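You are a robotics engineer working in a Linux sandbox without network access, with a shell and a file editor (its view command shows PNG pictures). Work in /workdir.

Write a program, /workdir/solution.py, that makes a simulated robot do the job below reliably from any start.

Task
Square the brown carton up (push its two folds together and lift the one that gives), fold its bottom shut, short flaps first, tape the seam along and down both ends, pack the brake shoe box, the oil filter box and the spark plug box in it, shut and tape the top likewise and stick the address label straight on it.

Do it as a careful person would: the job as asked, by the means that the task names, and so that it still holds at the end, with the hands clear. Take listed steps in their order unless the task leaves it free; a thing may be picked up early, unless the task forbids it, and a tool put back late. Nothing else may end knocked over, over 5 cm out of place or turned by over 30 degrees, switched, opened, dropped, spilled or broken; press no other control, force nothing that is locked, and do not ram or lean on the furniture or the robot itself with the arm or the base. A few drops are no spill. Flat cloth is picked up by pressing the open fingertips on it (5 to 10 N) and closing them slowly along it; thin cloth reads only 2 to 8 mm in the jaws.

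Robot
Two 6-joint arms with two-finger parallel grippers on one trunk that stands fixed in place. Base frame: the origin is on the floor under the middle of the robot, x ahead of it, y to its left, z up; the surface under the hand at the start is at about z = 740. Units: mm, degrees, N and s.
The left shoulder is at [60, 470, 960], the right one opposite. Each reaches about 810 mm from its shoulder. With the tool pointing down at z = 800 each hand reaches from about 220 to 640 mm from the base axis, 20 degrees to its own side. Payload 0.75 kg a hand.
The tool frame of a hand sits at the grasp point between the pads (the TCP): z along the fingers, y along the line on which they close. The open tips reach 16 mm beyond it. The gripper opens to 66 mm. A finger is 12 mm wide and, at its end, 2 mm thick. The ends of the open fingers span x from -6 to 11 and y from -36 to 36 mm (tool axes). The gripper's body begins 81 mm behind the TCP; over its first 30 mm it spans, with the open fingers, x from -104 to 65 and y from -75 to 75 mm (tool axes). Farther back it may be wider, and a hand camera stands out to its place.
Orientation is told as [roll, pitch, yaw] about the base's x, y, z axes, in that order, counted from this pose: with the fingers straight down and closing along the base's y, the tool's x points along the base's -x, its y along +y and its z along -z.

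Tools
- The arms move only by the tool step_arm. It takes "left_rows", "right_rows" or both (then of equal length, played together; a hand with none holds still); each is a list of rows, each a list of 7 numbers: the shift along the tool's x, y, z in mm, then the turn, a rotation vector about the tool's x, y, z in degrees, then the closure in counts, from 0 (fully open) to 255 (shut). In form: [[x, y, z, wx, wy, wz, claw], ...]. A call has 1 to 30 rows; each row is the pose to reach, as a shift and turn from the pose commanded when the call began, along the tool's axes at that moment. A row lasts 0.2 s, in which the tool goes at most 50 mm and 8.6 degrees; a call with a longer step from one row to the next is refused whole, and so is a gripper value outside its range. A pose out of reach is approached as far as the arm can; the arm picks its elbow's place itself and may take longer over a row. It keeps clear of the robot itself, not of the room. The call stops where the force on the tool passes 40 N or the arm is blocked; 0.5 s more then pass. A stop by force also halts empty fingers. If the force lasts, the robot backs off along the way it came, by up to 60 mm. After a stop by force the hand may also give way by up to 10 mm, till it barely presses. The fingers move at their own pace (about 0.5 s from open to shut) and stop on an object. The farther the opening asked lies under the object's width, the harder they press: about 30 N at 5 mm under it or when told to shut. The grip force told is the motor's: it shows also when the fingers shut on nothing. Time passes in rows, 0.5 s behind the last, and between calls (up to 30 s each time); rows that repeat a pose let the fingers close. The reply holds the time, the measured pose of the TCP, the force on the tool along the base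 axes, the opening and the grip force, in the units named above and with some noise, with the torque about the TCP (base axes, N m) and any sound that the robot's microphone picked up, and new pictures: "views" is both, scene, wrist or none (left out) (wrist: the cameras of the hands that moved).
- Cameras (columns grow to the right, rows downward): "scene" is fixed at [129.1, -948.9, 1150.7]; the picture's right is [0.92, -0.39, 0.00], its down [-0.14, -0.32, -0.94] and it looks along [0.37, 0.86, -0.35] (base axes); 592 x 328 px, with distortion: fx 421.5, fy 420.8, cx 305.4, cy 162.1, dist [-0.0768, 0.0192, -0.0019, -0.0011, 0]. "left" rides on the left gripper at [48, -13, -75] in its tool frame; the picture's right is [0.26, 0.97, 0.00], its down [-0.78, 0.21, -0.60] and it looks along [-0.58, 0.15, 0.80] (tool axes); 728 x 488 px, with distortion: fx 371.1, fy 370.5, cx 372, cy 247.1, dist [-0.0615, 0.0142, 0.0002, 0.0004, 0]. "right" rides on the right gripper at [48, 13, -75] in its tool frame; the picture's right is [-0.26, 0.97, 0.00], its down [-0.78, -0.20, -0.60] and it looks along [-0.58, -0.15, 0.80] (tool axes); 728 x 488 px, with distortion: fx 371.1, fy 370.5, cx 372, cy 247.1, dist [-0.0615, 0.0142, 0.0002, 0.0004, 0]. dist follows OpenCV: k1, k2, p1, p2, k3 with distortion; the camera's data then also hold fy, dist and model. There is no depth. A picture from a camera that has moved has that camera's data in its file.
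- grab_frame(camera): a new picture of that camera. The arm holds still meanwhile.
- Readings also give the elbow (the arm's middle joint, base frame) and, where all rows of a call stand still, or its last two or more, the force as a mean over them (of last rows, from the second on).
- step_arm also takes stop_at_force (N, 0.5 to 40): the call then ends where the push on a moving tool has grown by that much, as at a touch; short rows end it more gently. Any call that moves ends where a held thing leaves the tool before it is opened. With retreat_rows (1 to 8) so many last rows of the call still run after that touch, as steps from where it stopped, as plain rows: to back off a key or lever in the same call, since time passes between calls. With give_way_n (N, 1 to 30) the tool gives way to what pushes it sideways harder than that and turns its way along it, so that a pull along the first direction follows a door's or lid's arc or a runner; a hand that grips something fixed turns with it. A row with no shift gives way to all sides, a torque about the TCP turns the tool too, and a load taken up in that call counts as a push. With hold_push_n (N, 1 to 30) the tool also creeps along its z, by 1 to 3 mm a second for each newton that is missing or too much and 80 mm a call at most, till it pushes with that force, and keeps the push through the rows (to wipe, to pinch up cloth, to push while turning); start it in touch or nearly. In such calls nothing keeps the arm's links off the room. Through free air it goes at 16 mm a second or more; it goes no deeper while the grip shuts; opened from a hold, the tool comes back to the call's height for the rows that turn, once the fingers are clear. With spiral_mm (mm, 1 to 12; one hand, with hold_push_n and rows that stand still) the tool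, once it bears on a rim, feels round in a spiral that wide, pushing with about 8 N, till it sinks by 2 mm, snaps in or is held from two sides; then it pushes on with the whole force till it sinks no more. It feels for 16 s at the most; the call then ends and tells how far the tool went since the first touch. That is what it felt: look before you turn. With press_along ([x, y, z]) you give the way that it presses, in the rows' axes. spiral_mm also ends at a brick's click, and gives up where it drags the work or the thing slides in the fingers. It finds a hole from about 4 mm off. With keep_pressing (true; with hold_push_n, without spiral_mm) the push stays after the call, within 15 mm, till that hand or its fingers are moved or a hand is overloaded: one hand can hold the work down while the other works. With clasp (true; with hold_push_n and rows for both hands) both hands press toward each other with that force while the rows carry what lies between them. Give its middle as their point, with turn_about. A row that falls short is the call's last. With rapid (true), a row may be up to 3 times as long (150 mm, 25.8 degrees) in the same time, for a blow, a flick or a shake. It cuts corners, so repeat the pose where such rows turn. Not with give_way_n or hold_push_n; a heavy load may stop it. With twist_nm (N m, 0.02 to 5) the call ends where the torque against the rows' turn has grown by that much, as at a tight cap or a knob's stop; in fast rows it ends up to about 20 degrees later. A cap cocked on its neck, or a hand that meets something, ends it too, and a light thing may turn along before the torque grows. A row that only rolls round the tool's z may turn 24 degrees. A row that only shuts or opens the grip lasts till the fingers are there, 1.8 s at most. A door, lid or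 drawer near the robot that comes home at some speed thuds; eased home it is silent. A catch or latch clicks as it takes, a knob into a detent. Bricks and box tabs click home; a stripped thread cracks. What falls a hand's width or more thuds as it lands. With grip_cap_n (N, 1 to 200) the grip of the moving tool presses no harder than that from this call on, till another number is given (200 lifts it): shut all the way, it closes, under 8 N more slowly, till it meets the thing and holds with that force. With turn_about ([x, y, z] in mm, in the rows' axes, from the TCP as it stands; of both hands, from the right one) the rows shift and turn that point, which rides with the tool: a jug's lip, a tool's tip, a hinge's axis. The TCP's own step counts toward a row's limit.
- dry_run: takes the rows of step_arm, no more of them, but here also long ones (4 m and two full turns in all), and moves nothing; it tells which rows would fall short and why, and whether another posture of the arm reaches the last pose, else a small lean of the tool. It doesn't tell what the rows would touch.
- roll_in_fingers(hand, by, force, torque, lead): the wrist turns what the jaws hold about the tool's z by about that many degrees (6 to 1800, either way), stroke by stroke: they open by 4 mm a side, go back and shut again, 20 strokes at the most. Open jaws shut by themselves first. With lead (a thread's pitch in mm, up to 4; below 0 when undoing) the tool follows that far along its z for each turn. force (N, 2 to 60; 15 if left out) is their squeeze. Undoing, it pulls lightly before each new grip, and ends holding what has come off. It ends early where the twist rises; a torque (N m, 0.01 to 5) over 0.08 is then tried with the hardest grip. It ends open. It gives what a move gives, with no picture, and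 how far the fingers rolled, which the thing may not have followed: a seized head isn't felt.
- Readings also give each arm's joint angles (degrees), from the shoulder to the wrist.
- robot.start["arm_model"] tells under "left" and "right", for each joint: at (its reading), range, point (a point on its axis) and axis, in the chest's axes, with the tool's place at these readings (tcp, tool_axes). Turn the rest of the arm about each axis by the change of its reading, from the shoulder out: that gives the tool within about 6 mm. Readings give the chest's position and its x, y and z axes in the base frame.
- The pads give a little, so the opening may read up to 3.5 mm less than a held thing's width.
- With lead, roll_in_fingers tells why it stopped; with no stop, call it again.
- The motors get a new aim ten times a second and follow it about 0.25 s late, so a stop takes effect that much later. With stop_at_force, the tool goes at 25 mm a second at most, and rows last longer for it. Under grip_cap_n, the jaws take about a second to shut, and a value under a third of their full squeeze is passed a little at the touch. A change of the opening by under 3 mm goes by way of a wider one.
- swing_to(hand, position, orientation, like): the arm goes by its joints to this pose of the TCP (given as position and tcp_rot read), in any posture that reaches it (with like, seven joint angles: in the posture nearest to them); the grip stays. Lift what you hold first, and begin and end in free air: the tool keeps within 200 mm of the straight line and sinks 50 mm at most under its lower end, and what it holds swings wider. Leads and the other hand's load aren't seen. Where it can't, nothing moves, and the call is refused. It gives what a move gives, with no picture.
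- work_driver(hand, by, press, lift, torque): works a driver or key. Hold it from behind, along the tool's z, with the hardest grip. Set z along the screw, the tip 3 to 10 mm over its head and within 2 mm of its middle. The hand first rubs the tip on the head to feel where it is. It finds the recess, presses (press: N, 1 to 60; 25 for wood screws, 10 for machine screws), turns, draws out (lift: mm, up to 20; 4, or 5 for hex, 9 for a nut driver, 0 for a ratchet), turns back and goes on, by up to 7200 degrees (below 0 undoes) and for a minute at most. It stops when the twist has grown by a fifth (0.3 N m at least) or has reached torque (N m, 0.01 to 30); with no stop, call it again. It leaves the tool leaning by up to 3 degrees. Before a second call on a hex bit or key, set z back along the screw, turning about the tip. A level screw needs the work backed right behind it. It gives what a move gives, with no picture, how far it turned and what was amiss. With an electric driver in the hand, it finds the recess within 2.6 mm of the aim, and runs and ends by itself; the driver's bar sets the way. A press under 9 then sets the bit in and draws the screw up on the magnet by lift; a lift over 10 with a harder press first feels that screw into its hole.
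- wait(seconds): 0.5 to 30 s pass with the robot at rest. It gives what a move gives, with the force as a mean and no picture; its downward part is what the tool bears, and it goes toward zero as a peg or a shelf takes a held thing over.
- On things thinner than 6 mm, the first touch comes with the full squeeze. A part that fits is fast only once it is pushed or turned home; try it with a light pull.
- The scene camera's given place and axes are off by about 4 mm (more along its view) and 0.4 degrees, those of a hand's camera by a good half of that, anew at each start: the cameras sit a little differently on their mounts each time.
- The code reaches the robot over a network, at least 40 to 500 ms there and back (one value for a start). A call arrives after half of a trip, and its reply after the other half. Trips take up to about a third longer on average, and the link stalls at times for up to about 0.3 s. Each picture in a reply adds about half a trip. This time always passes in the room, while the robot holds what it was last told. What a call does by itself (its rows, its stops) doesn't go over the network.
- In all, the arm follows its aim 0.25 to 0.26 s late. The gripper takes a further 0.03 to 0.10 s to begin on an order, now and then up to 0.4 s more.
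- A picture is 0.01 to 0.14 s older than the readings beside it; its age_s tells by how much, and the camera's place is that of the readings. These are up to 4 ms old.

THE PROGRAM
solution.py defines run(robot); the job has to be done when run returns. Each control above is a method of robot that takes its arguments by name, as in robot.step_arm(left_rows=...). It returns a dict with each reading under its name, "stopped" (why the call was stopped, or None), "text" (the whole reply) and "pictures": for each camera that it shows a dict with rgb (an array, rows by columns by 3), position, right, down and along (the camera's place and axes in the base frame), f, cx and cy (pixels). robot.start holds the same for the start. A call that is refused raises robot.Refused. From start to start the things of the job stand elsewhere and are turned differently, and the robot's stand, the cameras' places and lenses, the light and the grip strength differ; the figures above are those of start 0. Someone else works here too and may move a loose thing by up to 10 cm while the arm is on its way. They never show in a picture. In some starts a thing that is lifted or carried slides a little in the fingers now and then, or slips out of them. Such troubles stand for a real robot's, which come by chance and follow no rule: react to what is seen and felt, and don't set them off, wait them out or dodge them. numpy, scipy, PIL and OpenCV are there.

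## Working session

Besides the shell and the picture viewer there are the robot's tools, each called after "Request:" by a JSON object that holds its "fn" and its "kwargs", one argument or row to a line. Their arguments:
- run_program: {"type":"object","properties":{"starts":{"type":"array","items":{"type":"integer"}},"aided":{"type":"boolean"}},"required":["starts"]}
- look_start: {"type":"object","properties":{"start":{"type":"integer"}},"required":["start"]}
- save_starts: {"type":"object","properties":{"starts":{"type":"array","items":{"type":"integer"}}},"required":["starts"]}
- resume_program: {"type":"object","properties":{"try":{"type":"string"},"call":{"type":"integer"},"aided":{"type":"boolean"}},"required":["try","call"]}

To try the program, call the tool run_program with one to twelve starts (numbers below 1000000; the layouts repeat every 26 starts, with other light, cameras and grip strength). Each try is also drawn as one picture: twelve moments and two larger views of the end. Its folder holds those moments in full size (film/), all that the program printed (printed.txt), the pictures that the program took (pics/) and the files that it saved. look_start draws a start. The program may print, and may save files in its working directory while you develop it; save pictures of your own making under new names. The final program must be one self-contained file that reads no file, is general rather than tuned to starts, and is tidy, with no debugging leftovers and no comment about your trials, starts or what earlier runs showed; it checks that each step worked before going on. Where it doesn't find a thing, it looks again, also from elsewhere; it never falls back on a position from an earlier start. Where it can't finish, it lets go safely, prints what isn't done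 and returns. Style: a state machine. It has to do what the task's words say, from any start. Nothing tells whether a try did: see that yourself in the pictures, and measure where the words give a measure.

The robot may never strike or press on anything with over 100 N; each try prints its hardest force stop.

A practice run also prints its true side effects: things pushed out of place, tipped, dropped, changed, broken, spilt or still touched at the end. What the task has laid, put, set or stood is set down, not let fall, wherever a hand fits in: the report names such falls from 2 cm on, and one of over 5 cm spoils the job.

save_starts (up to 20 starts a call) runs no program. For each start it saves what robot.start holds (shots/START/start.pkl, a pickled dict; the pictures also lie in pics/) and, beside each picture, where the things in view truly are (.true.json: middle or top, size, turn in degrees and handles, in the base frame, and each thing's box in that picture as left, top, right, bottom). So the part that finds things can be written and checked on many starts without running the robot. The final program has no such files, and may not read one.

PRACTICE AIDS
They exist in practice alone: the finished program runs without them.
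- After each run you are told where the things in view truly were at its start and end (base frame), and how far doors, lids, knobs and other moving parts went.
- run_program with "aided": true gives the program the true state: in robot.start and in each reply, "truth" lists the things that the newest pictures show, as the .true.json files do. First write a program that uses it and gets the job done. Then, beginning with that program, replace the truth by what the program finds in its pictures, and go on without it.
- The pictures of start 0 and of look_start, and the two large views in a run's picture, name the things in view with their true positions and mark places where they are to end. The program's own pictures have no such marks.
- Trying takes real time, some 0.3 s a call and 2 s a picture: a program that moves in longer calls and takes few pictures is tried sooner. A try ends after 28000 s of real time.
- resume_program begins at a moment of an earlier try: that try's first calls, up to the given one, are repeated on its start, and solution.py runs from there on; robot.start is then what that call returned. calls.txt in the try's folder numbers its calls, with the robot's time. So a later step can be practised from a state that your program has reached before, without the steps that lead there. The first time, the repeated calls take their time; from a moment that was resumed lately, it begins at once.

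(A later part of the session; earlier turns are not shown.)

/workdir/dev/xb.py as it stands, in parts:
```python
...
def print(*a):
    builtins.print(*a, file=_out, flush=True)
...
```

```bash
cd /workdir/dev; cat pln.py; cat mot.py; cat xb.py
```

```text
def turns(axis, degrees):
    """Rotations about one axis by many angles."""
    return Rot.from_rotvec(np.outer(degrees, axis), degrees=True).as_matrix()


def poses_at(at, R, point):
    """Tool poses with the axes R that put the tool's `point` at `at`."""
    T = np.tile(np.eye(4), (len(R), 1, 1))
    T[:, :3, :3], T[:, :3, 3] = R, at - np.einsum('nij,nj->ni', R, np.broadcast_to(point, (len(R), 3)))
    return T


def all_axes():
    """Tool axes spread evenly over all that point level or down."""
    axes = []
    for tilt in range(0, 91, 10):
        for around in np.linspace(0, 360, 1 + int(32 * math.sin(math.radians(tilt))), endpoint=False):
            axes.append(rz(around) @ ry(tilt) @ rz(-around) @ DOWN @ turns(EZ, range(0, 360, 18)))
    return np.concatenate(axes)


AXES = all_axes()


def ik_all(hand, T):
    """Joint angles for many poses, in both postures of the wrist, with the index of each one's pose."""
    w = T[:, :3, 3] - WRIST * T[:, :3, 2] - SHOULDER[hand]
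    r = np.hypot(w[:, 0], w[:, 1])
    c = np.clip((r * r + w[:, 2] ** 2 - UPPER ** 2 - FORE ** 2) / (2 * UPPER * FORE), -1, 1)
    bend = np.arccos(c)
    q1 = np.degrees(np.arctan2(w[:, 1], w[:, 0]))
    q2 = np.degrees(np.arctan2(r, w[:, 2]) - np.arctan2(FORE * np.sin(bend), UPPER + FORE * c)) - UPPER_BEND
    q3 = np.degrees(bend) + UPPER_BEND
    M = (turns(EZ, q1) @ turns(EY, q2 + q3)).transpose(0, 2, 1) @ T[:, :3, :3]
    q5 = np.degrees(np.arccos(np.clip(M[:, 2, 2], -1, 1)))
    q4, q6 = np.degrees(np.arctan2(M[:, 1, 2], M[:, 0, 2])), np.degrees(np.arctan2(M[:, 2, 1], -M[:, 2, 0]))
    q = np.vstack([np.column_stack([q1, q2, q3, q4, q5, q6]),
                   np.column_stack([q1, q2, q3, wrap(q4 + 180), -q5, wrap(q6 + 180)])])
    return q, np.tile(np.arange(len(T)), 2)


class Key:
    """A moment of a move: the poses that would do, their costs, and what must stay clear then."""

    def __init__(self, poses, blocks, cost=0.0, width=0.0, touch=True):
        self.poses, self.blocks, self.width, self.touch = np.reshape(poses, (-1, 4, 4)), blocks, width, touch
        self.cost = np.zeros(len(self.poses)) + cost

    def options(self, hand, offset, most=200):
        """Joint angles, poses and costs of the choices that are in reach and clear."""
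        q, index = ik_all(hand, self.poses)
        room = np.minimum(np.minimum(q - offset - Q_LO, Q_HI - q + offset).min(1), q[:, 2] - 22)
        cost = self.cost[index] + (np.maximum(14 - room, 0) / 5) ** 2 + (np.maximum(22 - np.abs(q[:, 4]), 0) / 7) ** 2
        keep = np.flatnonzero(room > 3.5)
        keep = keep[np.argsort(cost[keep])][:4 * most]
        q, T, cost = q[keep], self.poses[index[keep]], cost[keep]
        if not len(q):
            return q, T, cost
        hand_shape = hand_balls(self.width, 12 if self.touch else 0)
        share = np.clip((15 - hand_shape[:, 2]) / 60, 0.1, 1) if self.touch else 1
        world = hand_shape[:, :3] @ T[:, :3, :3].transpose(0, 2, 1) + T[:, None, :3, 3]
        gap = ((distances(world, self.blocks + [ROBOT_STAND], 56) - hand_shape[:, 3]) / share).min(1)
        elbow = SHOULDER[hand] + turns(EZ, q[:, 0]) @ turns(EY, q[:, 1]) @ vec(60, 0, 300)
        wrist = T[:, :3, 3] - WRIST * T[:, :3, 2]
        forearm = elbow[:, None] + np.linspace(0.3, 1, 8)[:, None] * (wrist - elbow)[:, None]
        gap = np.minimum(gap, distances(forearm, self.blocks + [ROBOT_STAND], 60).min(1) - 38)
        cost = cost + (np.maximum(20 - gap, 0) / 5) ** 2
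        keep = np.flatnonzero(gap > 2)
        keep = keep[np.argsort(cost[keep])][:2 * most]
        return q[keep], T[keep], cost[keep]


def pointing(at, blocks, toward, spread=50.0, point=vec(3.5, 0, 14), **more):
    """The shut fingertips at a point, the hand pointing roughly `toward`."""
    off = np.degrees(np.arccos(np.clip(AXES[:, :, 2] @ unit(toward), -1, 1)))
    near = off < spread
    return Key(poses_at(at, AXES[near], point), blocks, 2 * (off[near] / spread) ** 2, **more)


def choose(arm, keys, start=None):
    """The cheapest smooth run through the keys: its cost, its poses and its first joint angles."""
    layers, total, before = [], None, None
    for key in keys:
        q, T, cost = key.options(arm.hand, arm.offset)
        if not len(q):
            return math.inf, [], None
        if before is None and start is None:
            total, came = cost + np.abs(q - arm.q) @ vec(0, 0, 0, 1, 1, 1) / 200, None
        else:
            if before is None:
                before, total = start[None], np.zeros(1)
            step = np.abs(q[:, None] - before[None])
            ways = total + (step[..., 3:] ** 2).sum(-1) / 400 + np.where(step.max(-1) > 60, np.inf, 0)
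            total, came = cost + ways.min(1), ways.argmin(1)
        layers.append((q, T, came))
        before = q
    k, poses = int(total.argmin()), []
    for q, T, came in layers[::-1]:
        poses.insert(0, T[k])
        first, k = q[k], None if came is None else came[k]
    return float(total.min()), poses, first

# Servo model, per joint: sag (degrees per N m of weight), friction at rest and its growth with the load.
SAG = vec(0, 0.154, 0.11, 0.6, 0.4, 0)
STICK = vec(0.24, 0.15, 0.10, 0.30, 0.12, 0.42)
STICK_LOAD = vec(0, 0.07, 0.085, 0.1, 0.06, 0.5)
FLEX = vec(0, 0.03, -0.2, 0, 0, 0)
GIVE = vec(0.78, 0.2, 0.17, 0.6, 0.4, 2.0)
OPEN, SHUT = 0, 255


def opening(width):
    return int(round(255 * (1 - width / 66)))


class Trouble(Exception):
    """A step did not work."""


class Arm:
    """One arm: turns true tool poses into commands, allowing for joint offsets, sag and friction."""

    def __init__(self, hand, reading):
        self.hand = hand
        self.offset = np.zeros(6)
        self.mount = np.eye(4)
        self.load = (0.0, np.zeros(3))
        self.way = np.zeros(6)
        self.bias = np.zeros(6)
        self.point = vec(3.5, 0, 15)
        self.grip = OPEN if reading[hand + '_gripper_width'] > 60 else SHUT
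        self.take(reading)
        self.adopt()

    def take(self, reading):
        self.read = read_pose(self.hand, reading)
        q = ik(self.hand, self.read, joints(self.hand, reading))
        self.q_read = joints(self.hand, reading) if q is None else q
        self.width = reading[self.hand + '_gripper_width']
        self.force = np.array(reading[self.hand + '_force'], float)

    def adopt(self):
        """Takes the pose that the arm is in as its goal."""
        self.sent, self.q, self.goal = self.read.copy(), self.true_joints(self.q_read), self.actual
        self.way, self.bias, self.press = np.zeros(6), np.zeros(6), np.zeros(3)

    def weight(self, q):
        T, P, A = chain(self.hand, q)
        tau = np.zeros(6)
        for mass, at, n in ((0.8, (P[1] + P[2]) / 2, 2), (0.75, (P[2] + P[3]) / 2, 3),
                            (1.0, apply(T, (0, 0, -120)), 6), (self.load[0], apply(T, self.load[1]), 6)):
            d = at - P[:n]
            tau[:n] += 0.00981 * mass * (A[:n, 1] * d[:, 0] - A[:n, 0] * d[:, 1])
        return tau

    def true_joints(self, q_read, offset=None):
        return q_read + (self.offset if offset is None else offset) + FLEX * self.weight(q_read)

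    @property
    def actual(self):
        return fk(self.hand, self.true_joints(self.q_read))

    def command(self, q, way, press=None):
        tau = self.weight(q)
        aimed = q - self.offset - (FLEX + SAG) * tau + way * (STICK + STICK_LOAD * np.abs(tau)) + self.bias
        if press is not None and press.any():
            T, P, A = chain(self.hand, q)
            aimed += GIVE * (A * np.cross(apply(T, self.point) - P, press)).sum(1) / 1000
        return np.clip(aimed, Q_LO + 0.1, Q_HI - 0.1)

    def reaches(self, poses, start=None, margin=1.5):
        """The last joint angles if the arm can pass through all poses in turn, else None."""
        q = self.q if start is None else start
        for T in poses:
            q = ik(self.hand, T, q)
            if q is None or slack(q - self.offset) < margin:
                return None
        return q


class Body:
    """Both arms and the cameras."""

    def __init__(self, robot):
        self.robot = robot
        self.last = robot.start
        self.arm = {h: Arm(h, robot.start) for h in HANDS}
        self.left, self.right = self.arm['left'], self.arm['right']
        self.scene_fix = np.eye(4)

    def note(self, reply):
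        if 'left_position' in reply:
            self.last = reply
            for arm in self.arm.values():
                arm.take(reply)
        return reply

    def move(self, left=None, right=None, grips=None, press=None, speed=30.0, turn=6.0, hold=0, least=1, **options):
        """Plays lists of true tool poses, the two hands in step; `press` holds the push to have at each or at the end."""
        plan = {h: np.reshape(p, (-1, 4, 4)) for h, p in (('left', left), ('right', right)) if p is not None}
        for h in {**(grips or {}), **(press or {})}:
            plan.setdefault(h, self.arm[h].goal[None])
            self.arm[h].grip = (grips or {}).get(h, self.arm[h].grip)
        count, keys = max(len(p) for p in plan.values()), {}
        for h, p in plan.items():
            arm = self.arm[h]
            push = np.reshape((press or {}).get(h, arm.press), (-1, 3))
            push = push if len(push) == count else np.linspace(arm.press, push[0], count + 1)[1:]
            keys[h] = [(arm.goal, arm.press)] + [(p[min(i, len(p) - 1)], push[i]) for i in range(count)]
        rows = {h: [] for h in plan}
        for i in range(count):
            gaps = [(*apart(k[i][0], k[i + 1][0]), np.linalg.norm(k[i + 1][1] - k[i][1])) for k in keys.values()]
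            n = max(math.ceil(least / count), math.ceil((np.array(gaps) / (speed, turn, 2.0)).max() - 1e-6))
            for h, k in keys.items():
                (A, a), (B, b) = k[i], k[i + 1]
                rows[h] += [(blend(A, B, s), a + s * (b - a)) for s in np.arange(1, n + 1) / n]
        steps = {}
        for h in plan:
            arm, steps[h] = self.arm[h], []
            q, way, turning = arm.q, arm.way.copy(), arm.q.copy()
            for T, push in rows[h] + rows[h][-1:] * hold:
                q = ik(h, T, q)
                if q is None or slack(q - arm.offset) < 0.5:
                    raise Trouble(f'the {h} arm does not reach {np.round(T[:3, 3])} {np.round(to_rpy(T[:3, :3]))} {q}')
                moved = np.abs(q - turning) > 0.06
                way = np.where(moved, np.sign(q - turning), way)
                turning = np.where(moved, q, turning)
                steps[h].append((T, q, way, push, fk(h, arm.command(q, way, push))))
        return self.send(steps, options)

    def send(self, steps, options):
        spread = {h: [] for h in steps}
        before = {h: self.arm[h].sent for h in steps}
        for row in zip(*steps.values()):
            gaps = np.array([apart(before[h], s[4]) for h, s in zip(steps, row)]) / (49.0, 8.4)
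            n = max(1, math.ceil(gaps.max()))
            for h, s in zip(steps, row):
                spread[h] += [s[:4] + (blend(before[h], s[4], (k + 1) / n),) for k in range(n)]
                before[h] = s[4]
        total = len(next(iter(spread.values())))
        size = math.ceil(total / math.ceil(total / 30))
        for first in range(0, total, size):
            rows = {}
            for h, s in spread.items():
                local = [inv(self.arm[h].sent) @ step[4] for step in s[first:first + size]]
                rows[h + '_rows'] = [[*map(float, D[:3, 3]), *map(float, logm(D[:3, :3])), self.arm[h].grip]
                                     for D in local]
            reply = self.note(self.robot.step_arm(**rows, **options))
            for h, s in spread.items():
                arm = self.arm[h]
                if reply['stopped']:
                    arm.adopt()
                else:
                    arm.goal, arm.q, arm.way, arm.press, arm.sent = s[first:first + size][-1]
            if reply['stopped']:
                return False
        return True

    def swing(self, hand, T, q=None):
        """Goes to a pose by the joints; this also ties the command to a known pose."""
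        arm = self.arm[hand]
        if q is None:
            q = ik(hand, T, arm.q)
            if slack(q) < 2:
                q = ik(hand, T)
        if slack(q) < 1:
            raise Trouble(f'the {hand} arm does not reach {np.round(T[:3, 3])}')
        arm.bias = np.zeros(6)
        way = np.where(np.abs(q - arm.q) > 0.06, np.sign(q - arm.q), arm.way)
        qc = arm.command(q, way)
        sent = fk(hand, qc)
        try:
            reply = self.note(self.robot.swing_to(
                hand=hand, position=[float(a) for a in sent[:3, 3]], orientation=[float(a) for a in to_rpy(sent[:3, :3])],
                like=[float(a) for a in np.insert(qc * SIGN[hand], 2, 0)]))
        except self.robot.Refused as why:
            raise Trouble(f'the {hand} arm cannot swing: {why}')
        if reply['stopped']:
            arm.adopt()
            return False
        arm.goal, arm.q, arm.way, arm.press, arm.sent = T.copy(), q, way, np.zeros(3), sent
        return True

    def room(self, hand, blocks, width=None, skip=0.0):
        """The obstacles for one arm: the given boxes and the other arm where it stands."""
        other = self.arm[HANDS[hand == 'left']]
        blocks = list(blocks) + hand_blocks(other.goal, other.width) + link_blocks(other.hand, other.q)
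        return Room(hand, blocks, self.arm[hand].width if width is None else width, skip)

    def travel(self, hand, T, blocks, q=None, grip=None):
        """Goes through free air to a pose, round the obstacles."""
        arm = self.arm[hand]
        if q is None:
            postures = [ik(hand, T, arm.q), ik(hand, T), ik(hand, T, vec(0, 0, 90, 0, -60, 0))]
            q = next((p for p in postures if p is not None and slack(p - arm.offset) > 2), None)
        if q is None:
            raise Trouble(f'the {hand} arm does not reach {np.round(T[:3, 3])}')
        width = arm.width if grip is None else max(arm.width, 66 * (1 - grip / 255))
        path = self.room(hand, blocks, width).way(arm.q, q, arm.offset)
        if path is None:
            raise Trouble(f'the {hand} arm finds no clear way')
        arm.bias, steps, before = np.zeros(6), [], arm.q
        arm.grip = arm.grip if grip is None else grip
        for p in path:
            n = 1 + int(np.max(np.abs(p - before) / (3.5, 3.5, 4.5, 6, 6, 7)))
            way = np.where(np.abs(p - before) > 0.06, np.sign(p - before), arm.way)
            for s in np.arange(1, n + 1) / n:
                at = before + s * (p - before)
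                steps.append((fk(hand, at), at, way, np.zeros(3), fk(hand, arm.command(at, way))))
            before = p
        return self.send({hand: steps}, {})

    def settle(self, *hands, within=1.2):
        """Takes out what is left of the error in free air."""
        for _ in range(3):
            steps = {}
            for h in hands:
                arm = self.arm[h]
                off, turned = apart(arm.actual, arm.goal)
                if off > within or turned > within * 0.7:
                    error = arm.q - arm.true_joints(arm.q_read)
                    big = np.abs(error) > 0.05
                    same = big & (np.sign(error) == arm.way)
                    arm.bias = arm.bias + np.where(same | (big & (np.abs(error) > 0.4)), error, 0)
                    way = np.where(big, np.sign(error), arm.way)
                    steps[h] = [(arm.goal, arm.q, way, arm.press, fk(h, arm.command(arm.q, way, arm.press)))]
            if not steps:
                return
            self.send(steps, {})

    def grasp(self, **grips):
        self.move(grips=grips, hold=2)

    def look(self, camera):
        return self.placed(camera, self.note(self.robot.grab_frame(camera=camera))['pictures'][camera])

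    def placed(self, camera, picture):
        """The picture, with its camera where it truly is."""
        view = View(picture)
        view.camera, view.told = camera, view.T.copy()
        if camera == 'scene':
            view.T = view.told @ self.scene_fix
        else:
            arm = self.arm[camera]
            view.q_read, view.local, view.width = arm.q_read.copy(), inv(arm.read) @ view.told, arm.width
            view.tool = arm.actual
            view.T = view.tool @ view.local @ arm.mount
        return view

import pickle, time, builtins, traceback
np.set_printoptions(suppress=True, precision=1, linewidth=220)
_out = open('out.txt', 'w')
def print(*a):
    builtins.print(*a, file=_out, flush=True)
DRY = False
CAL11 = dict(left=([-.31,-.06,.46,1.11,.28,2.14],[1.27,-1.16,-.7,-.22,-.1,-.1]), right=([1.24,.93,-.37,-3.44,-.1,-3.34],[1.56,.9,4.06,-.2,.14,.06]))
CK = None
class Proxy:
    def __init__(s, robot, body): s.r, s.b, s.start, s.Refused = robot, body, robot.start, robot.Refused
    def __getattr__(s, name):
        def call(**k):
            s.b.snap(); return getattr(s.r, name)(**k)
        return call
class XB(Body):
    def snap(s):
        s.states[s.calls] = pickle.dumps(dict(arms={h: s.arm[h].__dict__ for h in HANDS}, truth=s.truth, now=s.now, calls=s.calls, v=s.v,
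            K=getattr(s, 'K', Carton(np.eye(4))).__dict__, last={k: v for k, v in s.last.items() if k not in ('pictures', 'arm_model')}))
    def wait(s, t): s.note(s.robot.wait(seconds=t))
    def __init__(s, robot, cal=CAL11):
        s.states = {}; s.v = {}; robot = Proxy(robot, s)
        s.watch = ['brown carton']; s.truth = {}; s.now = {}; s.views = []; s.calls = 0; s.log = []
        super().__init__(robot)
        for h, (o, m) in (cal or {}).items():
            s.arm[h].offset = vec(*o); s.arm[h].mount = pose(m[:3], expm(m[3:])); s.arm[h].adopt()
        s.note(robot.start); s.calls = 0
        if CK:
            import base64, zlib
            c = pickle.loads(zlib.decompress(base64.b64decode(CK)))
            for h in HANDS: s.arm[h].__dict__.update(c['arms'][h])
            s.truth, s.now, s.calls, s.v = c['truth'], c['now'], c['calls'], c['v']; s.K = Carton(np.eye(4)); s.K.__dict__.update(c['K'])
    def note(s, r):
        s.calls += 1
        if r.get('pictures'):
            s.now = {t['name'].replace('brown carton ', ''): t for t in r.get('truth', [])}
            s.truth.update(s.now)
        if r.get('stopped'): print('STOPPED', r['stopped'])
        for l in (r.get('text') or '').split('\n'):
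            if l and not l.startswith(('t:', 'left', 'right', 'chest', 'stopped', 'picture', 'taken', 'stops so')) and s.calls > 1: print('TXT', l[:200])
        return super().note(r)
    def show(s, tag='', hs=HANDS):
        t = f"#{s.calls} {tag} t={s.last['t']:.0f}"
        for h in HANDS:
            a = s.arm[h]; s.log.append((h, ik(h, a.sent, a.q_read), a.q_read, a.force, np.array(s.last[h + '_wrist_torque']), a.weight(a.q_read)))
        for h in hs:
            a = s.arm[h]; A = a.actual
            t += f" | {h[0]} {A[:3,3].round()} e{A[:3,3]-a.goal[:3,3]} {logm(A[:3,:3]@a.goal[:3,:3].T)} F{a.force.round()} w{a.width}"
        print(t.replace('. ', ' ').replace('.]', ']').replace('  ', ' ').replace('  ', ' '))
    def angles(s):
        ang = ' '.join(f"{k[0]}{k.split()[1][0].upper()}={t['now']:.0f}" for k, t in sorted(s.now.items()) if 'now' in t and (abs(t['now']) > 1.5 and k != 'back wall'))
        line = ang + ''.join(f" {k.split()[-1]}{[round(a) for a in t['centre']]} y{t['yaw']:.0f} t{t['tilt']}" for k, t in s.now.items() if k in s.watch)
        if line != getattr(s, 'line', ''): print('    ', line)
        s.line = line
    def look(s, camera='scene'):
        v = super().look(camera); v.truth = dict(s.now); v.call = s.calls; v.arms = {h: (s.arm[h].actual, s.arm[h].width) for h in HANDS}
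        s.views.append(dict(v.__dict__)); s.angles(); return v
    def save(s):
        s.snap(); pickle.dump(s.states, open('states.pkl', 'wb'))
        pickle.dump(s.views, open('views.pkl', 'wb')); pickle.dump(s.log, open('log.pkl', 'wb'))
    def sync(s):
        for h in HANDS: s.swing(h, s.arm[h].goal)
    def carton(s):
        '''the model fitted to the truth of the parts in the last picture'''
        N = s.now; fl = {}; shear = getattr(s, 'K', Carton(np.eye(4))).shear
        old = getattr(s, 'K', None)
        if old: fl = dict(old.flaps)
        for k, t in N.items():
            w = k.split()
            if w[-1] == 'flap': fl[w[0], 1 if w[1] == 'top' else -1] = t['now']
            if w[-1] == 'wall': shear = 180 - t['now'] if w[0] == 'back' else t['now']
        K = Carton(np.eye(4), shear, fl); A, B = [], []
        for k, t in N.items():
            w = k.split()
            if k == 'brown carton': A.append(K.wall('front')[:3, 3]); B.append(t['centre'])
            if w[-1] == 'wall': A.append(K.wall(w[0])[:3, 3]); B.append(t['centre'])
            if w[-1] == 'flap':
                F = K.flap(w[0], 1 if w[1] == 'top' else -1); A += [F[:3, 3], apply(F, (0, 38, 0))]; B += [t['pivot'], t['centre']]
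        A, B = np.array(A), np.array(B, float)
        R = Rot.align_vectors(B - B.mean(0), A - A.mean(0))[0].as_matrix()
        K.T = pose(B.mean(0) - R @ A.mean(0), R); s.K = K
        res = np.abs(apply(K.T, A) - B).max()
        print('     K', K.T[:3, 3], 'X', (K.T[:3, 0] * 100).round(), 'Y', (K.T[:3, 1] * 100).round(), f'res {res:.1f}')
        return K
    def things(s):
        out = []
        for k, t in s.truth.items():
            if 'size' in t and 'centre' in t and k not in ('brown carton', 'address label', 'red tape gun'):
                out.append((pose(t['centre'], rz(t['yaw'])), np.array(t['size']) / 2))
        G = pose([464, -426, 740], rz(10))
        out += [block(G, (-153, -22), (-30, -9), (0, 44)), block(G, (-22, 94), (-46, 62), (0, 58)), block(G, (94, 154), (-62, -15), (0, 54))]
        return out + [block(np.eye(4), (733, 926), (-310, 110), (740, 1005))]
def run(robot):
    b = XB(robot)
    try: exp(b)
    except Exception: print(traceback.format_exc())
    b.save()
def tip(p, z, y, off=(0,0,14)):
    R = aim(z, y); return pose(vec(*p) - R @ vec(*off), R)
def camat(b, h, pos, target, right, up=14):
    z = unit(vec(*target) - vec(*pos)); x = unit(vec(*right) - z*(z@vec(*right)))
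    C = pose(pos, np.column_stack([x, np.cross(z, x), z]) @ rx(-up))
    return C @ inv(CAMERA[h])
def glide(b, h, T, q=None):
    a = b.arm[h]
    if q is None:
        q = ik(h, T, a.q)
        if slack(q) < 2: q = ik(h, T)
    n = max(1, int(np.abs(q - a.q).max() / 3))
    return b.move(**{h: [fk(h, a.q + (q - a.q) * (k + 1) / n) for k in range(n)]})
```

```bash
cd /workdir/dev; for f in vis.py xs.py xc.py xf.py xg.py e_a.py dry.py o.sh tools.py mk.sh ck.py; do echo "#### $f"; cat $f; done
```

```text
#### vis.py

class View:
    """A picture with its lens and the camera's pose (columns: right, down, along)."""

    def __init__(self, pic):
        self.rgb = np.ascontiguousarray(pic['rgb'])
        self.h, self.w = self.rgb.shape[:2]
        self.K = np.array([[pic['f'], 0, pic['cx']], [0, pic.get('fy', pic['f']), pic['cy']], [0, 0, 1.0]])
        self.dist = np.array(pic.get('dist', np.zeros(5)), float)
        u, _, vt = np.linalg.svd(np.column_stack([pic['right'], pic['down'], pic['along']]))
        self.T = pose(pic['position'], u @ vt)

    def project(self, P, T=None):
        T = self.T if T is None else T
        c = (np.asarray(P, float) - T[:3, 3]) @ T[:3, :3]
        z = np.maximum(c[..., 2], 1e-3)
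        x, y = c[..., 0] / z, c[..., 1] / z
        r2 = np.minimum(x * x + y * y, 2.5)
        k1, k2, p1, p2, k3 = self.dist
        s = 1 + r2 * (k1 + r2 * (k2 + r2 * k3))
        xc, yc = np.clip(x, -2, 2), np.clip(y, -2, 2)
        u = x * s + 2 * p1 * xc * yc + p2 * (r2 + 2 * xc * xc)
        v = y * s + p1 * (r2 + 2 * yc * yc) + 2 * p2 * xc * yc
        return np.stack([self.K[0, 0] * u + self.K[0, 2], self.K[1, 1] * v + self.K[1, 2]], -1)

    def rays(self, px, T=None):
        T = self.T if T is None else T
        n = cv2.undistortPoints(np.asarray(px, float).reshape(-1, 1, 2), self.K, self.dist).reshape(-1, 2)
        return np.column_stack([n, np.ones(len(n))]) @ T[:3, :3].T

    def on_level(self, px, z, T=None):
        T = self.T if T is None else T
        d = self.rays(px, T)
        return T[:3, 3] + d * ((z - T[2, 3]) / np.minimum(d[:, 2], -1e-6))[:, None]

CAMERA = {'left': pose((48, -13, -75), aim((-0.58, 0.15, 0.80), (-0.78, 0.21, -0.60))),
          'right': pose((48, 13, -75), aim((-0.58, -0.15, 0.80), (-0.78, -0.20, -0.60)))}

#### xs.py

DZ = dict(left=0, right=-2.9)
def cframe(b):
    b.look(); t = b.truth['brown carton']
    return pose([t['centre'][0], t['centre'][1], 740], rz(t['yaw']))
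def gaps(b, W=None):
    W = b.things() if W is None else W
    print('     gaps', [round(Room(h, W, b.arm[h].width, 30).gap(b.arm[h].q)) for h in HANDS])
def square(b, C, top=118, yl=-22):
    def L(t, x, z, y=yl): return C @ tip([x, y, z], ry(-t) @ -EZ, EY, (-1.5, 0, 15))
    def Rr(t, x, z, y=-4): return C @ tip([x, y, z - 2.9], ry(t) @ -EZ, -EY, (-1.5, 0, 15))
    def arc(th, rho=150, s=0):
        f = vec(110, 0, 3.5) + ry(-th) @ vec(rho, 0, -(150 - rho) / 4)
        return Rr(min(32 + th * .4, 58), f[0] - s, f[2])
    def larc(th, rho, t):
        f = vec(-110, 0, 3.5) + ry(-th) @ vec(rho, 0, 3.5)
        return L(t, f[0], f[2], -12)
    W = b.things() + Carton.lying(C, 2).blocks()
    b.travel('left', L(25, -122, 30), W, grip=70); b.travel('right', Rr(32, 272, 30), W)
    b.move(left=L(25, -118, 4.5), right=Rr(32, 268, 8.7), speed=5); b.settle(*HANDS, within=0.6); b.show('down')
    s = 16
    b.move(left=L(25, -110 + s, 4.5, yl - 6), right=Rr(32, 260 - s, 8.7, -8), speed=4); b.show('squeeze')
    b.move(right=[Rr(32, 260 - s - up * up / 300, 8.7 + up, -8) for up in (20, 45)], speed=4); b.show('up'); b.look()
    b.move(left=[L(25, -100, 4.5), L(35, -105, 5), L(43, -109, 5)], right=[arc(30, 150, 10), arc(42, 148, 5), arc(54, 142, 2)], speed=6, turn=3); b.show('54'); b.look()
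    b.move(left=L(43, -113, 5), right=[arc(th, 140) for th in np.linspace(60, 86, 6)], speed=8); b.show('86'); b.look()
    b.move(left=[L(43, -121, 8), L(52, -121, 58, -12), larc(88, 55, 52)], speed=8); b.show('left up'); b.look()
    for a in ((92, 98, 104), (108, 113, top)):
        b.move(left=[larc(th, 55, 52) for th in a], right=[arc(th, 140) for th in a], speed=6); b.show(f'{a[-1]}'); b.look(); gaps(b)
    a = np.linspace(top, 88, 6)
    b.move(left=[pose(-C[:3, 0] * (top - th) * 0.9) @ larc(th, 55, 52) for th in a], right=[pose(C[:3, 0] * (top - th) * 0.5) @ arc(th, 140) for th in a], speed=6); b.show('back'); b.look()
    b.wait(5); b.look(); b.carton()
#### xc.py

def clasp(T, hand, ang, tilt, gap=0.0, y=0.0, cam=1):
    n = EX if hand == 'left' else -EX
    w = rx(ang) @ EZ; a = math.radians(tilt)
    z = n * math.cos(a) - w * math.sin(a); x = -cam * (w * math.cos(a) + n * math.sin(a))
    R = np.column_stack([x, np.cross(z, x), z])
    return pose([0, 0, DZ[hand]]) @ T @ pose(-n * (113.5 + gap + 5 * abs(math.sin(a))) + y * EY - R @ vec(3.5, 0, 15), R)
def carry(T0, T1, n=12, over=14, ext=(127, 127)):
    out = []
    for s in np.linspace(0, 1, n + 1):
        T = blend(T0, T1, s)
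        low = 78 * abs(T[2, 2]) + (ext[0] if T[2, 1] > 0 else ext[1]) * abs(T[2, 1])
        T[2, 3] = TABLE + low + over
        out.append(T)
    return out
def turn_over(b, K, T1, tilts, force=6, ang=0, cam=dict(left=1, right=1), ext=(127, 127), grip=OPEN):
    W = b.things() + K.blocks()
    for h in HANDS: b.travel(h, clasp(K.T, h, ang, tilts[h][0], 22, cam=cam[h]), W, grip=grip)
    b.move(**{h: clasp(K.T, h, ang, tilts[h][0], 6, cam=cam[h]) for h in HANDS}, speed=8); b.settle(*HANDS); gaps(b)
    b.move(**{h: clasp(K.T, h, ang, tilts[h][0], 0, cam=cam[h]) for h in HANDS}, speed=3)
    b.move(press=dict(left=force * K.T[:3, 0], right=-force * K.T[:3, 0]), least=4); b.show('clasp'); b.look()
    P = carry(K.T, T1, ext=ext); n = len(P) - 1
    def at(h, T, s, gap=0): return clasp(T, h, ang, tilts[h][0] + s * (tilts[h][1] - tilts[h][0]), gap, cam=cam[h])
    for i, j in ((0, 1), (1, 7), (7, 13)):
        X = P[j - 1][:3, 0]
        b.move(**{h: [at(h, P[k], k / n) for k in range(i, j)] for h in HANDS}, press=dict(left=force * X, right=-force * X), speed=10, turn=4); b.show(f'carry {j}'); b.look(); b.carton()
    b.move(**{h: at(h, pose([0, 0, 2]) @ T1, 1) for h in HANDS}, speed=4); b.show('down'); b.look(); b.carton()
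    b.move(press=dict(left=0 * EX, right=0 * EX), least=3)
    b.move(**{h: at(h, pose([0, 0, 2]) @ T1, 1, 25) for h in HANDS}, speed=5); b.show('free'); b.look()
    return b.carton()
#### xf.py

def others(b, h):
    o = b.arm[HANDS[h == 'left']]
    return hand_blocks(o.goal, o.width) + link_blocks(o.hand, o.q)
def without(K, side, end):
    B = K.blocks(); i = SIDES.index(side) * 3 + 1 + (end > 0)
    return B[:i] + B[i + 1:]
def foldkeys(b, h, K, side, mate, end, top, r=55, x=0, extra=None):
    W = b.things(); a0 = max(K.flaps[side, end], K.flaps[mate, end], 0)
    keys = []; dz = vec(0, 0, DZ[h]); extra = extra or [[]] * 20
    def pt(a, r, off): return apply(K.flap(side, end, a), (x, r, 1.5 + off)) + dz
    def toward(a): return -unit(K.flap(side, end, a)[:3, 2] * 0.5 + EZ * 0.6)
    def Ka(a): return K.but(flaps={(side, end): a, (mate, end): a})
    keys.append(pointing(pt(a0, r, 20), W + K.blocks() + extra[0], toward(a0), 60, touch=False))
    for a in np.linspace(a0, top, 2 + int((top - a0) / 20)):
        rr = r if a <= 90 else r - (a - 90) / 6
        keys.append(pointing(pt(a, rr, 1), W + extra[len(keys)] + (Ka(a).blocks() if a == top else without(Ka(a), side, end)), toward(a), 60))
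    p = pt(top, rr, 1); p[2] = K.T[2, 3] + (50 + 25 if top > 100 else 50 + 60)
    keys.append(pointing(p, W + extra[len(keys)] + Ka(top * .66).blocks(), toward(top), 60))
    return keys
def fold(b, sides, end, top, r=55, xs=(0, 0), leave=True):
    b.look(); K = b.carton(); t0 = time.time(); P = {}; Q = {}; extra = None
    for h, side, mate, x in zip(HANDS, sides, sides[::-1], xs):
        cost, P[h], Q[h] = choose(b.arm[h], foldkeys(b, h, K, side, mate, end, top, r, x, extra))
        extra = [hand_blocks(T, 0) for T in P[h]]
        print('plan', side, round(cost, 1), f'{time.time() - t0:.1f}s', [(T[:3, 2] * 10).round() for T in P[h][::2]])
    for h in HANDS: b.travel(h, P[h][0], b.things() + K.blocks(), q=Q[h], grip=SHUT)
    b.settle(*HANDS); n = len(P['left'])
    for i, j in ((1, 3), (3, 5), (5, n - 1)):
        if j > i: b.move(**{h: P[h][i:j] for h in HANDS}, speed=6, turn=4); b.show(f'fold {j}'); b.look()
    b.carton()
    if leave: b.move(**{h: P[h][-1] for h in HANDS}, speed=10); b.look()
def leaning(R, about_x=(0,), about_y=(0,), about_z=(0,)):
    return np.array([R @ rx(a) @ ry(b) @ rz(c) for a in about_x for b in about_y for c in about_z])
def shortkeys(b, h, K, side, end, r=54):
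    W = b.things(); out = K.wall(side)[:3, 2]; dz = vec(0, 0, DZ[h]); keys = []; push = []
    R = np.concatenate([leaning(aim(-EZ, s * out), s * np.arange(0, 25, 6), range(-24, 25, 6)) for s in (1, -1)])
    inner = np.where(R[:, :, 1] @ out > 0, -1, 1)
    def key(p, width, blocks, upright=0, **k):
        k['cost'] = np.tile(upright * (R[:, :, 2] @ out / 0.2) ** 2, 3)
        point = np.column_stack([3.5 + 0 * inner, inner * (width / 2 + 1), 14 + 0 * inner])
        return Key(np.concatenate([poses_at(p + dz + x * K.wall(side)[:3, 0], R, point) for x in (-12, 0, 12)]), W + blocks, width=width, **k)
    def Ka(a):
        B = K.but(flaps={('left', end): a, ('right', end): a}).blocks(); i = SIDES.index(side) * 3 + 1 + (end > 0)
        return B[:i] + B[i + 1:]
    keys.append(key(apply(K.flap(side, end, 0), (0, r, 22)), 66, K.blocks(), touch=False)); push.append(0 * EX)
    for a in (0, 15, 35, 55, 75, 95):
        F = K.flap(side, end, a)
        keys.append(key(apply(F, (0, r, 2.5)), 66, Ka(a))); push.append(-F[:3, 2] * (3.5 if a else 0))
    H = K.flap(side, end, 0)
    keys.append(key(apply(H, (0, -34, -52)), 66, Ka(125), 2)); push.append(-2 * EZ)
    keys.append(key(apply(H, (0, -36, -16)), 17, [], 4)); push.append(-2 * EZ)
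    return keys, push
def shortflaps(b, end):
    b.look(); K = b.carton(); P = {}; Q = {}; F = {}; t0 = time.time()
    for h in HANDS:
        keys, F[h] = shortkeys(b, h, K, h, end)
        keys[-1].blocks = b.things() + [B for i, B in enumerate(K.blocks()) if i // 3 in (0, 2)]
        cost, P[h], Q[h] = choose(b.arm[h], keys)
        print('plan', h, round(cost, 1), f'{time.time() - t0:.1f}s', [(T[:3, 2] * 10).round() for T in P[h][::2]], [len(k.options(h, b.arm[h].offset)[0]) for k in keys])
    for h in HANDS: b.travel(h, P[h][0], b.things() + K.blocks(), q=Q[h], grip=OPEN)
    b.settle(*HANDS)
    for i, j in ((1, 4), (4, 7), (7, 8)):
        b.move(**{h: P[h][i:j] for h in HANDS}, press={h: F[h][i:j] for h in HANDS}, speed=7, turn=4); b.show(f'fold {j}'); b.look()
    b.move(**{h: P[h][8] for h in HANDS}, grips={h: opening(17) for h in HANDS}, speed=7, hold=2); b.show('pinch'); b.look(); b.carton()
    b.move(**{h: P[h][7] for h in HANDS}, grips={h: OPEN for h in HANDS}, speed=7, press={h: 0 * EX for h in HANDS})
    b.move(**{h: [P[h][6], pose([0, 0, 25]) @ P[h][6]] for h in HANDS}, speed=10); b.look(); b.carton()
def longflaps(b, end, xl=10, xr=-35, r=60, f=4.5):
    b.look(); K = b.carton(); W = b.things(); P = {}; Q = {}; F = {}; extra = [[]] * 20
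    A = (0, 15, 35, 55, 72, 90)
    for h, side, x in (('left', 'front', xl), ('right', 'back', xr)):
        dz = vec(0, 0, DZ[h]); keys = []; F[h] = [0 * EX]
        x = x * (K.flap(side, end)[:3, 0] @ K.T[:3, 0])
        def pt(a, r, off): return apply(K.flap(side, end, a), (x, r, 1.5 + off)) + dz
        def toward(a): return -unit(K.flap(side, end, a)[:3, 2] * 0.5 + EZ * 0.5 + K.wall(side)[:3, 2] * 0.3)
        def Ka(a): return K.but(flaps={('front', end): a, ('back', end): a})
        keys.append(pointing(pt(0, r, 20), W + K.blocks() + extra[0], toward(0), 60, touch=False))
        for a in A:
            keys.append(pointing(pt(a, r, 1), W + extra[len(keys)] + (Ka(a).blocks() if a == 90 else without(Ka(a), side, end)), toward(a), 60))
            F[h].append(-K.flap(side, end, a)[:3, 2] * (f if a else 0))
        if h == 'left':
            keys.append(pointing(pt(90, 77 + 12, 1), W + Ka(90).blocks(), toward(90), 60))
        cost, P[h], Q[h] = choose(b.arm[h], keys)
        extra = [hand_blocks(T, 0) for T in P[h]]
        print('plan', side, round(cost, 1), [(T[:3, 2] * 10).round() for T in P[h][::2]])
    for h in HANDS: b.travel(h, P[h][0], W + K.blocks(), q=Q[h], grip=SHUT)
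    b.settle(*HANDS)
    for i, j in ((1, 3), (3, 5), (5, 7)):
        b.move(**{h: P[h][i:j] for h in HANDS}, press={h: F[h][i:j] for h in HANDS}, speed=6, turn=4); b.show(f'fold {j}'); b.look()
    K = b.carton()
    b.move(left=P['left'][7], press=dict(left=-5 * EZ), speed=4); b.show('slide'); b.look(); b.carton()
    b.move(right=pose([0, 0, 60]) @ b.right.goal, press=dict(right=0 * EX), speed=8); b.show('off'); b.look(); b.carton()
#### xg.py

ROLLER = vec(142, -50, 29)
def gunpose(at, d, lean, n=EZ):
    """roller centre at `at`, travel direction d, handle leaning forward by lean"""
    x = -unit(n); y = -unit(d)
    return pose(at, np.column_stack([x, y, np.cross(x, y)]) @ rz(lean)) @ pose(-ROLLER)
def gunhold(b, g=-105):
    """tool pose in gun frame, from truth"""
    b.look(); t = b.now['red tape gun']
    c = apply(inv(b.right.actual), t['centre'])
    beta = math.degrees(math.atan2(c[2], -c[0]))
    print('gun centre in tool', c, 'beta', beta, t.get('handles'), t['tilt'], 'handle in tool', apply(inv(b.right.actual), t['handles'][0]))
    g = -93 - np.linalg.norm(apply(inv(b.right.actual), t['handles'][0])[[0, 2]])
    return pose([g, -19.5, 29], ry(-beta) @ DOWN)
def pickgun(b, G, g=-105, tilt=28):
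    T = G @ pose([g, -19.5, 29], DOWN)
    b.move(right=pose([0,0,110]) @ T, grips=dict(right=60))
    b.move(right=T, speed=15); b.settle('right')
    b.grasp(right=SHUT); b.show('shut', ['right']); print(b.last['right_grasp_force'])
    b.right.load = (0.25, vec(0, 0, 0))
    b.move(right=G @ pose([g + 60, -19.5, 250], ry(-tilt * .7) @ DOWN), speed=15)
    b.right.load = (0.46, vec(0, 0, 130))
    b.move(right=G @ pose([g + 80, -19.5, 330], ry(-tilt) @ DOWN), speed=15); b.show('lifted', ['right'])
    return gunhold(b, g)
#### e_a.py
def exp(b):
    K = b.K; G = pose([464, -426, 740], rz(10))
    T = G @ pose([-105, -19.5, 29], DOWN)
    b.travel('right', pose([0, 0, 110]) @ T, b.things() + K.blocks(), grip=60)
    H = pickgun(b, G); b.v['H'] = H
    X = K.T[:3, 0]; top = K.T[2, 3] + 52.3
    def at(x, z, lean): return pose([0, 0, DZ['right']]) @ gunpose(vec(*(K.T[:3, 3] + x * X)[:2], top + z), X, lean) @ H
    b.move(right=[at(0, 130, 25), at(-120, 90, 30), at(-150, 20, 22), at(-145, -42, 12)], speed=15); b.settle('right'); b.show('before', ['right']); b.look(); gunhold(b)
    b.move(right=at(-125.5, -42, 12), speed=4); b.move(press=dict(right=4 * X)); b.show('wall', ['right']); b.look(); b.look('right')
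    b.move(right=[at(-125.5, -20, 12), at(-125.5, 0, 15)], speed=5); b.show('edge', ['right']); b.look()
    b.move(right=[at(-122, 8.5, 20), at(-113.5, 12, 26), at(-90, 12, 35)], press=dict(right=[3 * X - 2 * EZ, -6 * EZ, -8 * EZ]), speed=5); b.show('top', ['right']); b.look()
    b.move(right=at(-60, 12, 35), speed=5); b.show('top', ['right']); b.look(); b.look('right'); b.carton()
#### dry.py
# kinematic dry run of an experiment build: dry.py [start]
import sys, os, pickle
src = open('/workdir/solution.py').read()
os.makedirs('/tmp/dry', exist_ok=True); os.chdir('/tmp/dry')
exec(src)
class Fake:
    class Refused(Exception): pass
    def __init__(s, n):
        s.start = pickle.load(open(f'/workdir/shots/{n}/start.pkl', 'rb'))
        import json
        tr = []
        for c in ('scene', 'left', 'right'):
            d = json.load(open(f'/workdir/shots/{n}/pics/000_{c}.true.json')); tr += d if isinstance(d, list) else d['things']
        s.start['truth'] = tr
        if CK:
            import base64, zlib
            c = pickle.loads(zlib.decompress(base64.b64decode(CK))); s.start.update(c['last']); s.start['truth'] = list(c['now'].values())
        s.T = {h: read_pose(h, s.start) for h in HANDS}; s.q = {h: joints(h, s.start) for h in HANDS}; s.t = 0; s.w = dict(left=66, right=66)
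        if CK: s.T = {h: c['arms'][h]['sent'] for h in HANDS}
    def reply(s, pics=False):
        r = dict(s.start); r['t'] = s.t; r['stopped'] = None; r['text'] = ''
        if not pics: r['pictures'] = {}
        for h in HANDS:
            r[h + '_position'] = s.T[h][:3, 3]; r[h + '_tcp_rot'] = to_rpy(s.T[h][:3, :3]); r[h + '_gripper_width'] = s.w[h]
            r[h + '_joint angles'] = np.insert(s.q[h] * SIGN[h], 2, 0)
        return r
    def step_arm(s, left_rows=None, right_rows=None, **o):
        for h, rows in (('left', left_rows), ('right', right_rows)):
            if rows:
                T0 = s.T[h]
                for r in rows:
                    s.T[h] = T0 @ pose(r[:3], expm(r[3:6])); q = ik(h, s.T[h], s.q[h]); s.q[h] = s.q[h] if q is None else q
                s.w[h] = 66 * (1 - rows[-1][6] / 255)
        s.t += 0.2 * len(left_rows or right_rows) + 1
        return s.reply()
    def swing_to(s, hand, position, orientation, like):
        s.T[hand] = pose(position, from_rpy(orientation)); s.q[hand] = np.delete(like, 2) * SIGN[hand]; return s.reply()
    def grab_frame(s, camera): return s.reply(True)
    def wait(s, seconds): return s.reply()
def gunhold(b, g=-120): return pose([-120, -19.5, 29], ry(-92) @ DOWN)
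DRY = True
run(Fake(int(sys.argv[1]) if len(sys.argv) > 1 else 11))
t = open('out.txt').read()
builtins.print('DRY: ' + (('FAIL ' + (['']+[l for l in t.split('\n') if l.startswith('#')])[-1][:30] + '\n' + '\n'.join(t.strip().split('\n')[-4:])) if 'Traceback' in t else 'ok'))
#### o.sh
#!/bin/bash
# print the last run's log, and montage of its pictures: o.sh [cols scale first last]
cd /workdir; R=$(ls -d runs/* | tail -1); date +%T; echo $R; grep -v '^ *$' $R/out.txt | cut -c1-260
python3 - "$@" <<'P'
exec(open('/workdir/dev/tools.py').read())
a=sys.argv[1:]; V=views()
if len(a)>2: V=[V[int(i)] for i in a[2:] if int(i)<len(V)]
ims=[cv2.resize(v.rgb[...,::-1],(728,int(728*v.h/v.w)),interpolation=cv2.INTER_CUBIC) for v in V]
if V: mont(ims,'/workdir/view/a.png',int(a[0]) if a else 3,float(a[1]) if a else 0.8,[f'#{v.call} {v.camera}' for v in V])
P
#### tools.py
import sys,pickle,glob,os
exec(open('/workdir/dev/kin.py').read()); exec(open('/workdir/dev/vis.py').read())
sys.path.insert(0,'/workdir/dev')
from mont import mont
np.set_printoptions(suppress=True, precision=1, linewidth=200)
def lastrun(): return sorted(glob.glob('/workdir/runs/*'))[-1]
def views(run=None):
    out=[]
    for d in pickle.load(open((run or lastrun())+'/views.pkl','rb')):
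        v=View.__new__(View); v.__dict__.update(d); out.append(v)
    return out
def ortho(v,F,xr,yr,z,s=4,step=10):
    gx,gy=np.meshgrid(np.arange(xr[0],xr[1],1/s),np.arange(yr[1],yr[0],-1/s))
    uv=v.project(apply(F,np.stack([gx,gy,np.full_like(gx,z)],-1))).astype(np.float32)
    im=cv2.remap(v.rgb[...,::-1],uv[...,0],uv[...,1],cv2.INTER_CUBIC); im=(255*(im/255.)**0.7).astype(np.uint8); o=im.copy()
    for x in range(math.ceil(xr[0]/step)*step,xr[1],step):
        u=int((x-xr[0])*s); cv2.line(o,(u,0),(u,im.shape[0]),(255,255,0),1)
        if x%(2*step)==0: cv2.putText(im,str(x),(u+1,im.shape[0]-4),0,0.4,(0,0,255),1)
    for y in range(math.ceil(yr[0]/step)*step,yr[1],step):
        u=int((yr[1]-y)*s); cv2.line(o,(0,u),(im.shape[1],u),(255,255,0),1)
        if y%(2*step)==0: cv2.putText(im,str(y),(2,u-1),0,0.4,(0,0,255),1)
    return cv2.addWeighted(im,0.75,o,0.25,0)
def tri(obs):
    A=np.zeros((3,3));b=np.zeros(3)
    for v,px in obs:
        d=unit(v.rays([px])[0]); M=np.eye(3)-np.outer(d,d); A+=M; b+=M@v.T[:3,3]
    p=np.linalg.solve(A,b); return p,[round(float(np.linalg.norm(v.project(p)-px)),1) for v,px in obs]
#### mk.sh
#!/bin/bash
cd /workdir/dev; cat kin.py vis.py geo.py pln.py mot.py xb.py "$@" > ../solution.py; python3 -m py_compile ../solution.py
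#### ck.py
# ck.py RUN CALL -> ck_state.py
import sys, pickle, glob, base64, zlib
d = glob.glob(f'/workdir/runs/{int(sys.argv[1]):03d}_*')[0]
st = pickle.load(open(d + '/states.pkl', 'rb'))[int(sys.argv[2])]
open('/workdir/dev/ck_state.py', 'w').write('\nCK = %r\n' % base64.b64encode(zlib.compress(st)))
print(d)
```

```bash
cd /workdir; ls; ls tries 2>/dev/null | tail -5; ls runs 2>/dev/null | tail -3; ls shots/11 shots/11/pics; cat shots/11/pics/*scene.true.json | python3 -c "
import json,sys
d=json.load(sys.stdin)
for t in (d if isinstance(d,list) else d.get('things',d)): print(t)
"
```

```text
__pycache__
dev
pics
runs
shots
solution.py
start0
view
027_start11
028_start11
029_start11
shots/11:
pics
start.pkl

shots/11/pics:
000_left.json
000_left.png
000_left.true.json
000_right.json
000_right.png
000_right.true.json
000_scene.json
000_scene.png
000_scene.true.json
{'name': 'brown carton', 'centre': [440.0, -25.0, 742.0], 'size': [220.0, 101.0, 4.0], 'yaw': -90.0, 'tilt': 0, 'foot_top_z': [740.0, 743.0]}
{'name': 'brake shoe box', 'centre': [375.0, 225.0, 757.0], 'size': [116.0, 54.0, 34.0], 'yaw': 0.0, 'tilt': 0, 'foot_top_z': [740.0, 774.0], 'box': [221, 166, 242, 205]}
{'name': 'brown carton inside', 'top': [395.0, -25.0, 818.0], 'size': [208.0, 138.0], 'yaw': -90.0}
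{'name': 'oil filter box', 'centre': [446.0, 360.0, 760.0], 'size': [50.0, 50.0, 40.0], 'yaw': 148.0, 'tilt': 0, 'foot_top_z': [740.0, 780.0], 'box': [174, 155, 200, 175]}
{'name': 'spark plug box', 'centre': [341.0, 160.0, 752.0], 'size': [86.0, 24.0, 24.0], 'yaw': 167.0, 'tilt': 0, 'foot_top_z': [740.0, 764.0], 'box': [246, 181, 261, 211]}
{'name': 'address label', 'centre': [545.0, 220.0, 815.0], 'size': [76.0, 114.0, 0.0], 'yaw': -90.0, 'tilt': 0, 'foot_top_z': [814.0, 816.0], 'box': [215, 106, 242, 145]}
{'name': 'brown carton front bottom flap', 'centre': [351.0, -25.0, 742.0], 'handles': [[321.0, 11.0, 742.0]], 'moves': 'turns', 'axis': [0.0, 1.0, 0.0], 'pivot': [389.0, -25.0, 742.0], 'now': 0.0, 'shut_open': [90.0, 0.0], 'box': [280, 180, 329, 204]}
{'name': 'brown carton back bottom flap', 'centre': [351.0, -175.0, 751.0], 'handles': [[321.0, -211.0, 751.0]], 'moves': 'turns', 'axis': [0.0, -1.0, 0.0], 'pivot': [389.0, -175.0, 751.0], 'now': 0.0, 'shut_open': [90.0, 0.0], 'box': [328, 174, 399, 199]}
{'name': 'brown carton left bottom flap', 'centre': [355.0, 10.0, 748.0], 'handles': [[325.0, -14.0, 749.0]], 'moves': 'turns', 'axis': [0.0, -1.0, 0.03], 'pivot': [393.0, 10.0, 748.0], 'now': 0.0, 'shut_open': [90.0, 0.0], 'box': [279, 176, 316, 203]}
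{'name': 'brown carton back wall', 'centre': [440.0, -175.0, 751.0], 'moves': 'turns', 'axis': [-1.0, 0.0, 0.0], 'pivot': [440.0, -285.0, 749.0], 'now': 178.0, 'shut_open': [90.0, 0.0], 'box': [325, 142, 398, 175]}
{'name': 'brown carton left wall', 'centre': [440.0, 10.0, 748.0], 'moves': 'turns', 'axis': [-1.0, 0.0, 0.0], 'pivot': [440.0, -65.0, 749.0], 'now': 2.0, 'shut_open': [90.0, 0.0], 'box': [276, 145, 327, 178]}
{'name': 'label feeder', 'centre': [571.0, 220.0, 777.0], 'size': [120.0, 118.0, 75.0], 'yaw': -90.0, 'tilt': 0, 'foot_top_z': [740.0, 815.0], 'box': [208, 97, 252, 139]}
{'name': 'brown carton front top flap', 'centre': [529.0, -25.0, 742.0], 'handles': [[559.0, -25.0, 742.0]], 'moves': 'turns', 'axis': [0.0, -1.0, 0.0], 'pivot': [491.0, -25.0, 742.0], 'now': 0.0, 'shut_open': [90.0, 0.0], 'box': [277, 121, 326, 145]}
{'name': 'brown carton left top flap', 'centre': [525.0, 10.0, 748.0], 'handles': [[555.0, 10.0, 748.0]], 'moves': 'turns', 'axis': [0.0, 1.0, -0.03], 'pivot': [487.0, 10.0, 748.0], 'now': 0.0, 'shut_open': [90.0, 0.0], 'box': [277, 121, 324, 148]}
{'name': 'brown carton back top flap', 'centre': [529.0, -175.0, 751.0], 'handles': [[559.0, -175.0, 751.0]], 'moves': 'turns', 'axis': [0.0, 1.0, 0.0], 'pivot': [491.0, -175.0, 751.0], 'now': 0.0, 'shut_open': [90.0, 0.0], 'box': [325, 118, 395, 144]}
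{'name': 'red tape gun', 'centre': [464.0, -426.0, 769.0], 'size': [307.0, 125.0, 58.0], 'yaw': 10.0, 'tilt': 0, 'foot_top_z': [740.0, 798.0], 'handles': [[375.0, -459.0, 769.0]], 'box': [417, 94, 466, 196]}
```

View /workdir/start0/pics/000_scene.png

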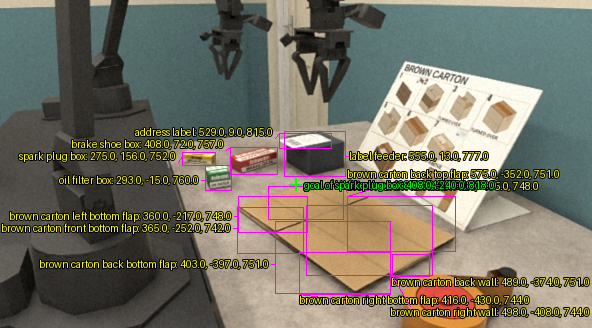

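```bash
cd /workdir; ls view; ls runs/029_start11 runs/029_start11/film; tail -5 runs/029_start11/calls.txt | cut -c1-200; cat runs/029_start11/printed.txt | head
```

```text
a.png
b.png
c.png
fm_left.png
fm_right.png
runs/029_start11:
calls.txt
film
film.png
log.pkl
out.txt
pics
printed.txt
solution.py
states.pkl
views.pkl

runs/029_start11/film:
00_90s.png
01_104s.png
02_117s.png
03_129s.png
04_142s.png
05_147s.png
06_152s.png
07_156s.png
08_174s.png
09_179s.png
10_185s.png
11_188s.png
97 182.3 s grab_frame
98 184.9 s step_arm
99 185.2 s grab_frame
100 187.8 s step_arm
101 188.0 s grab_frame
```

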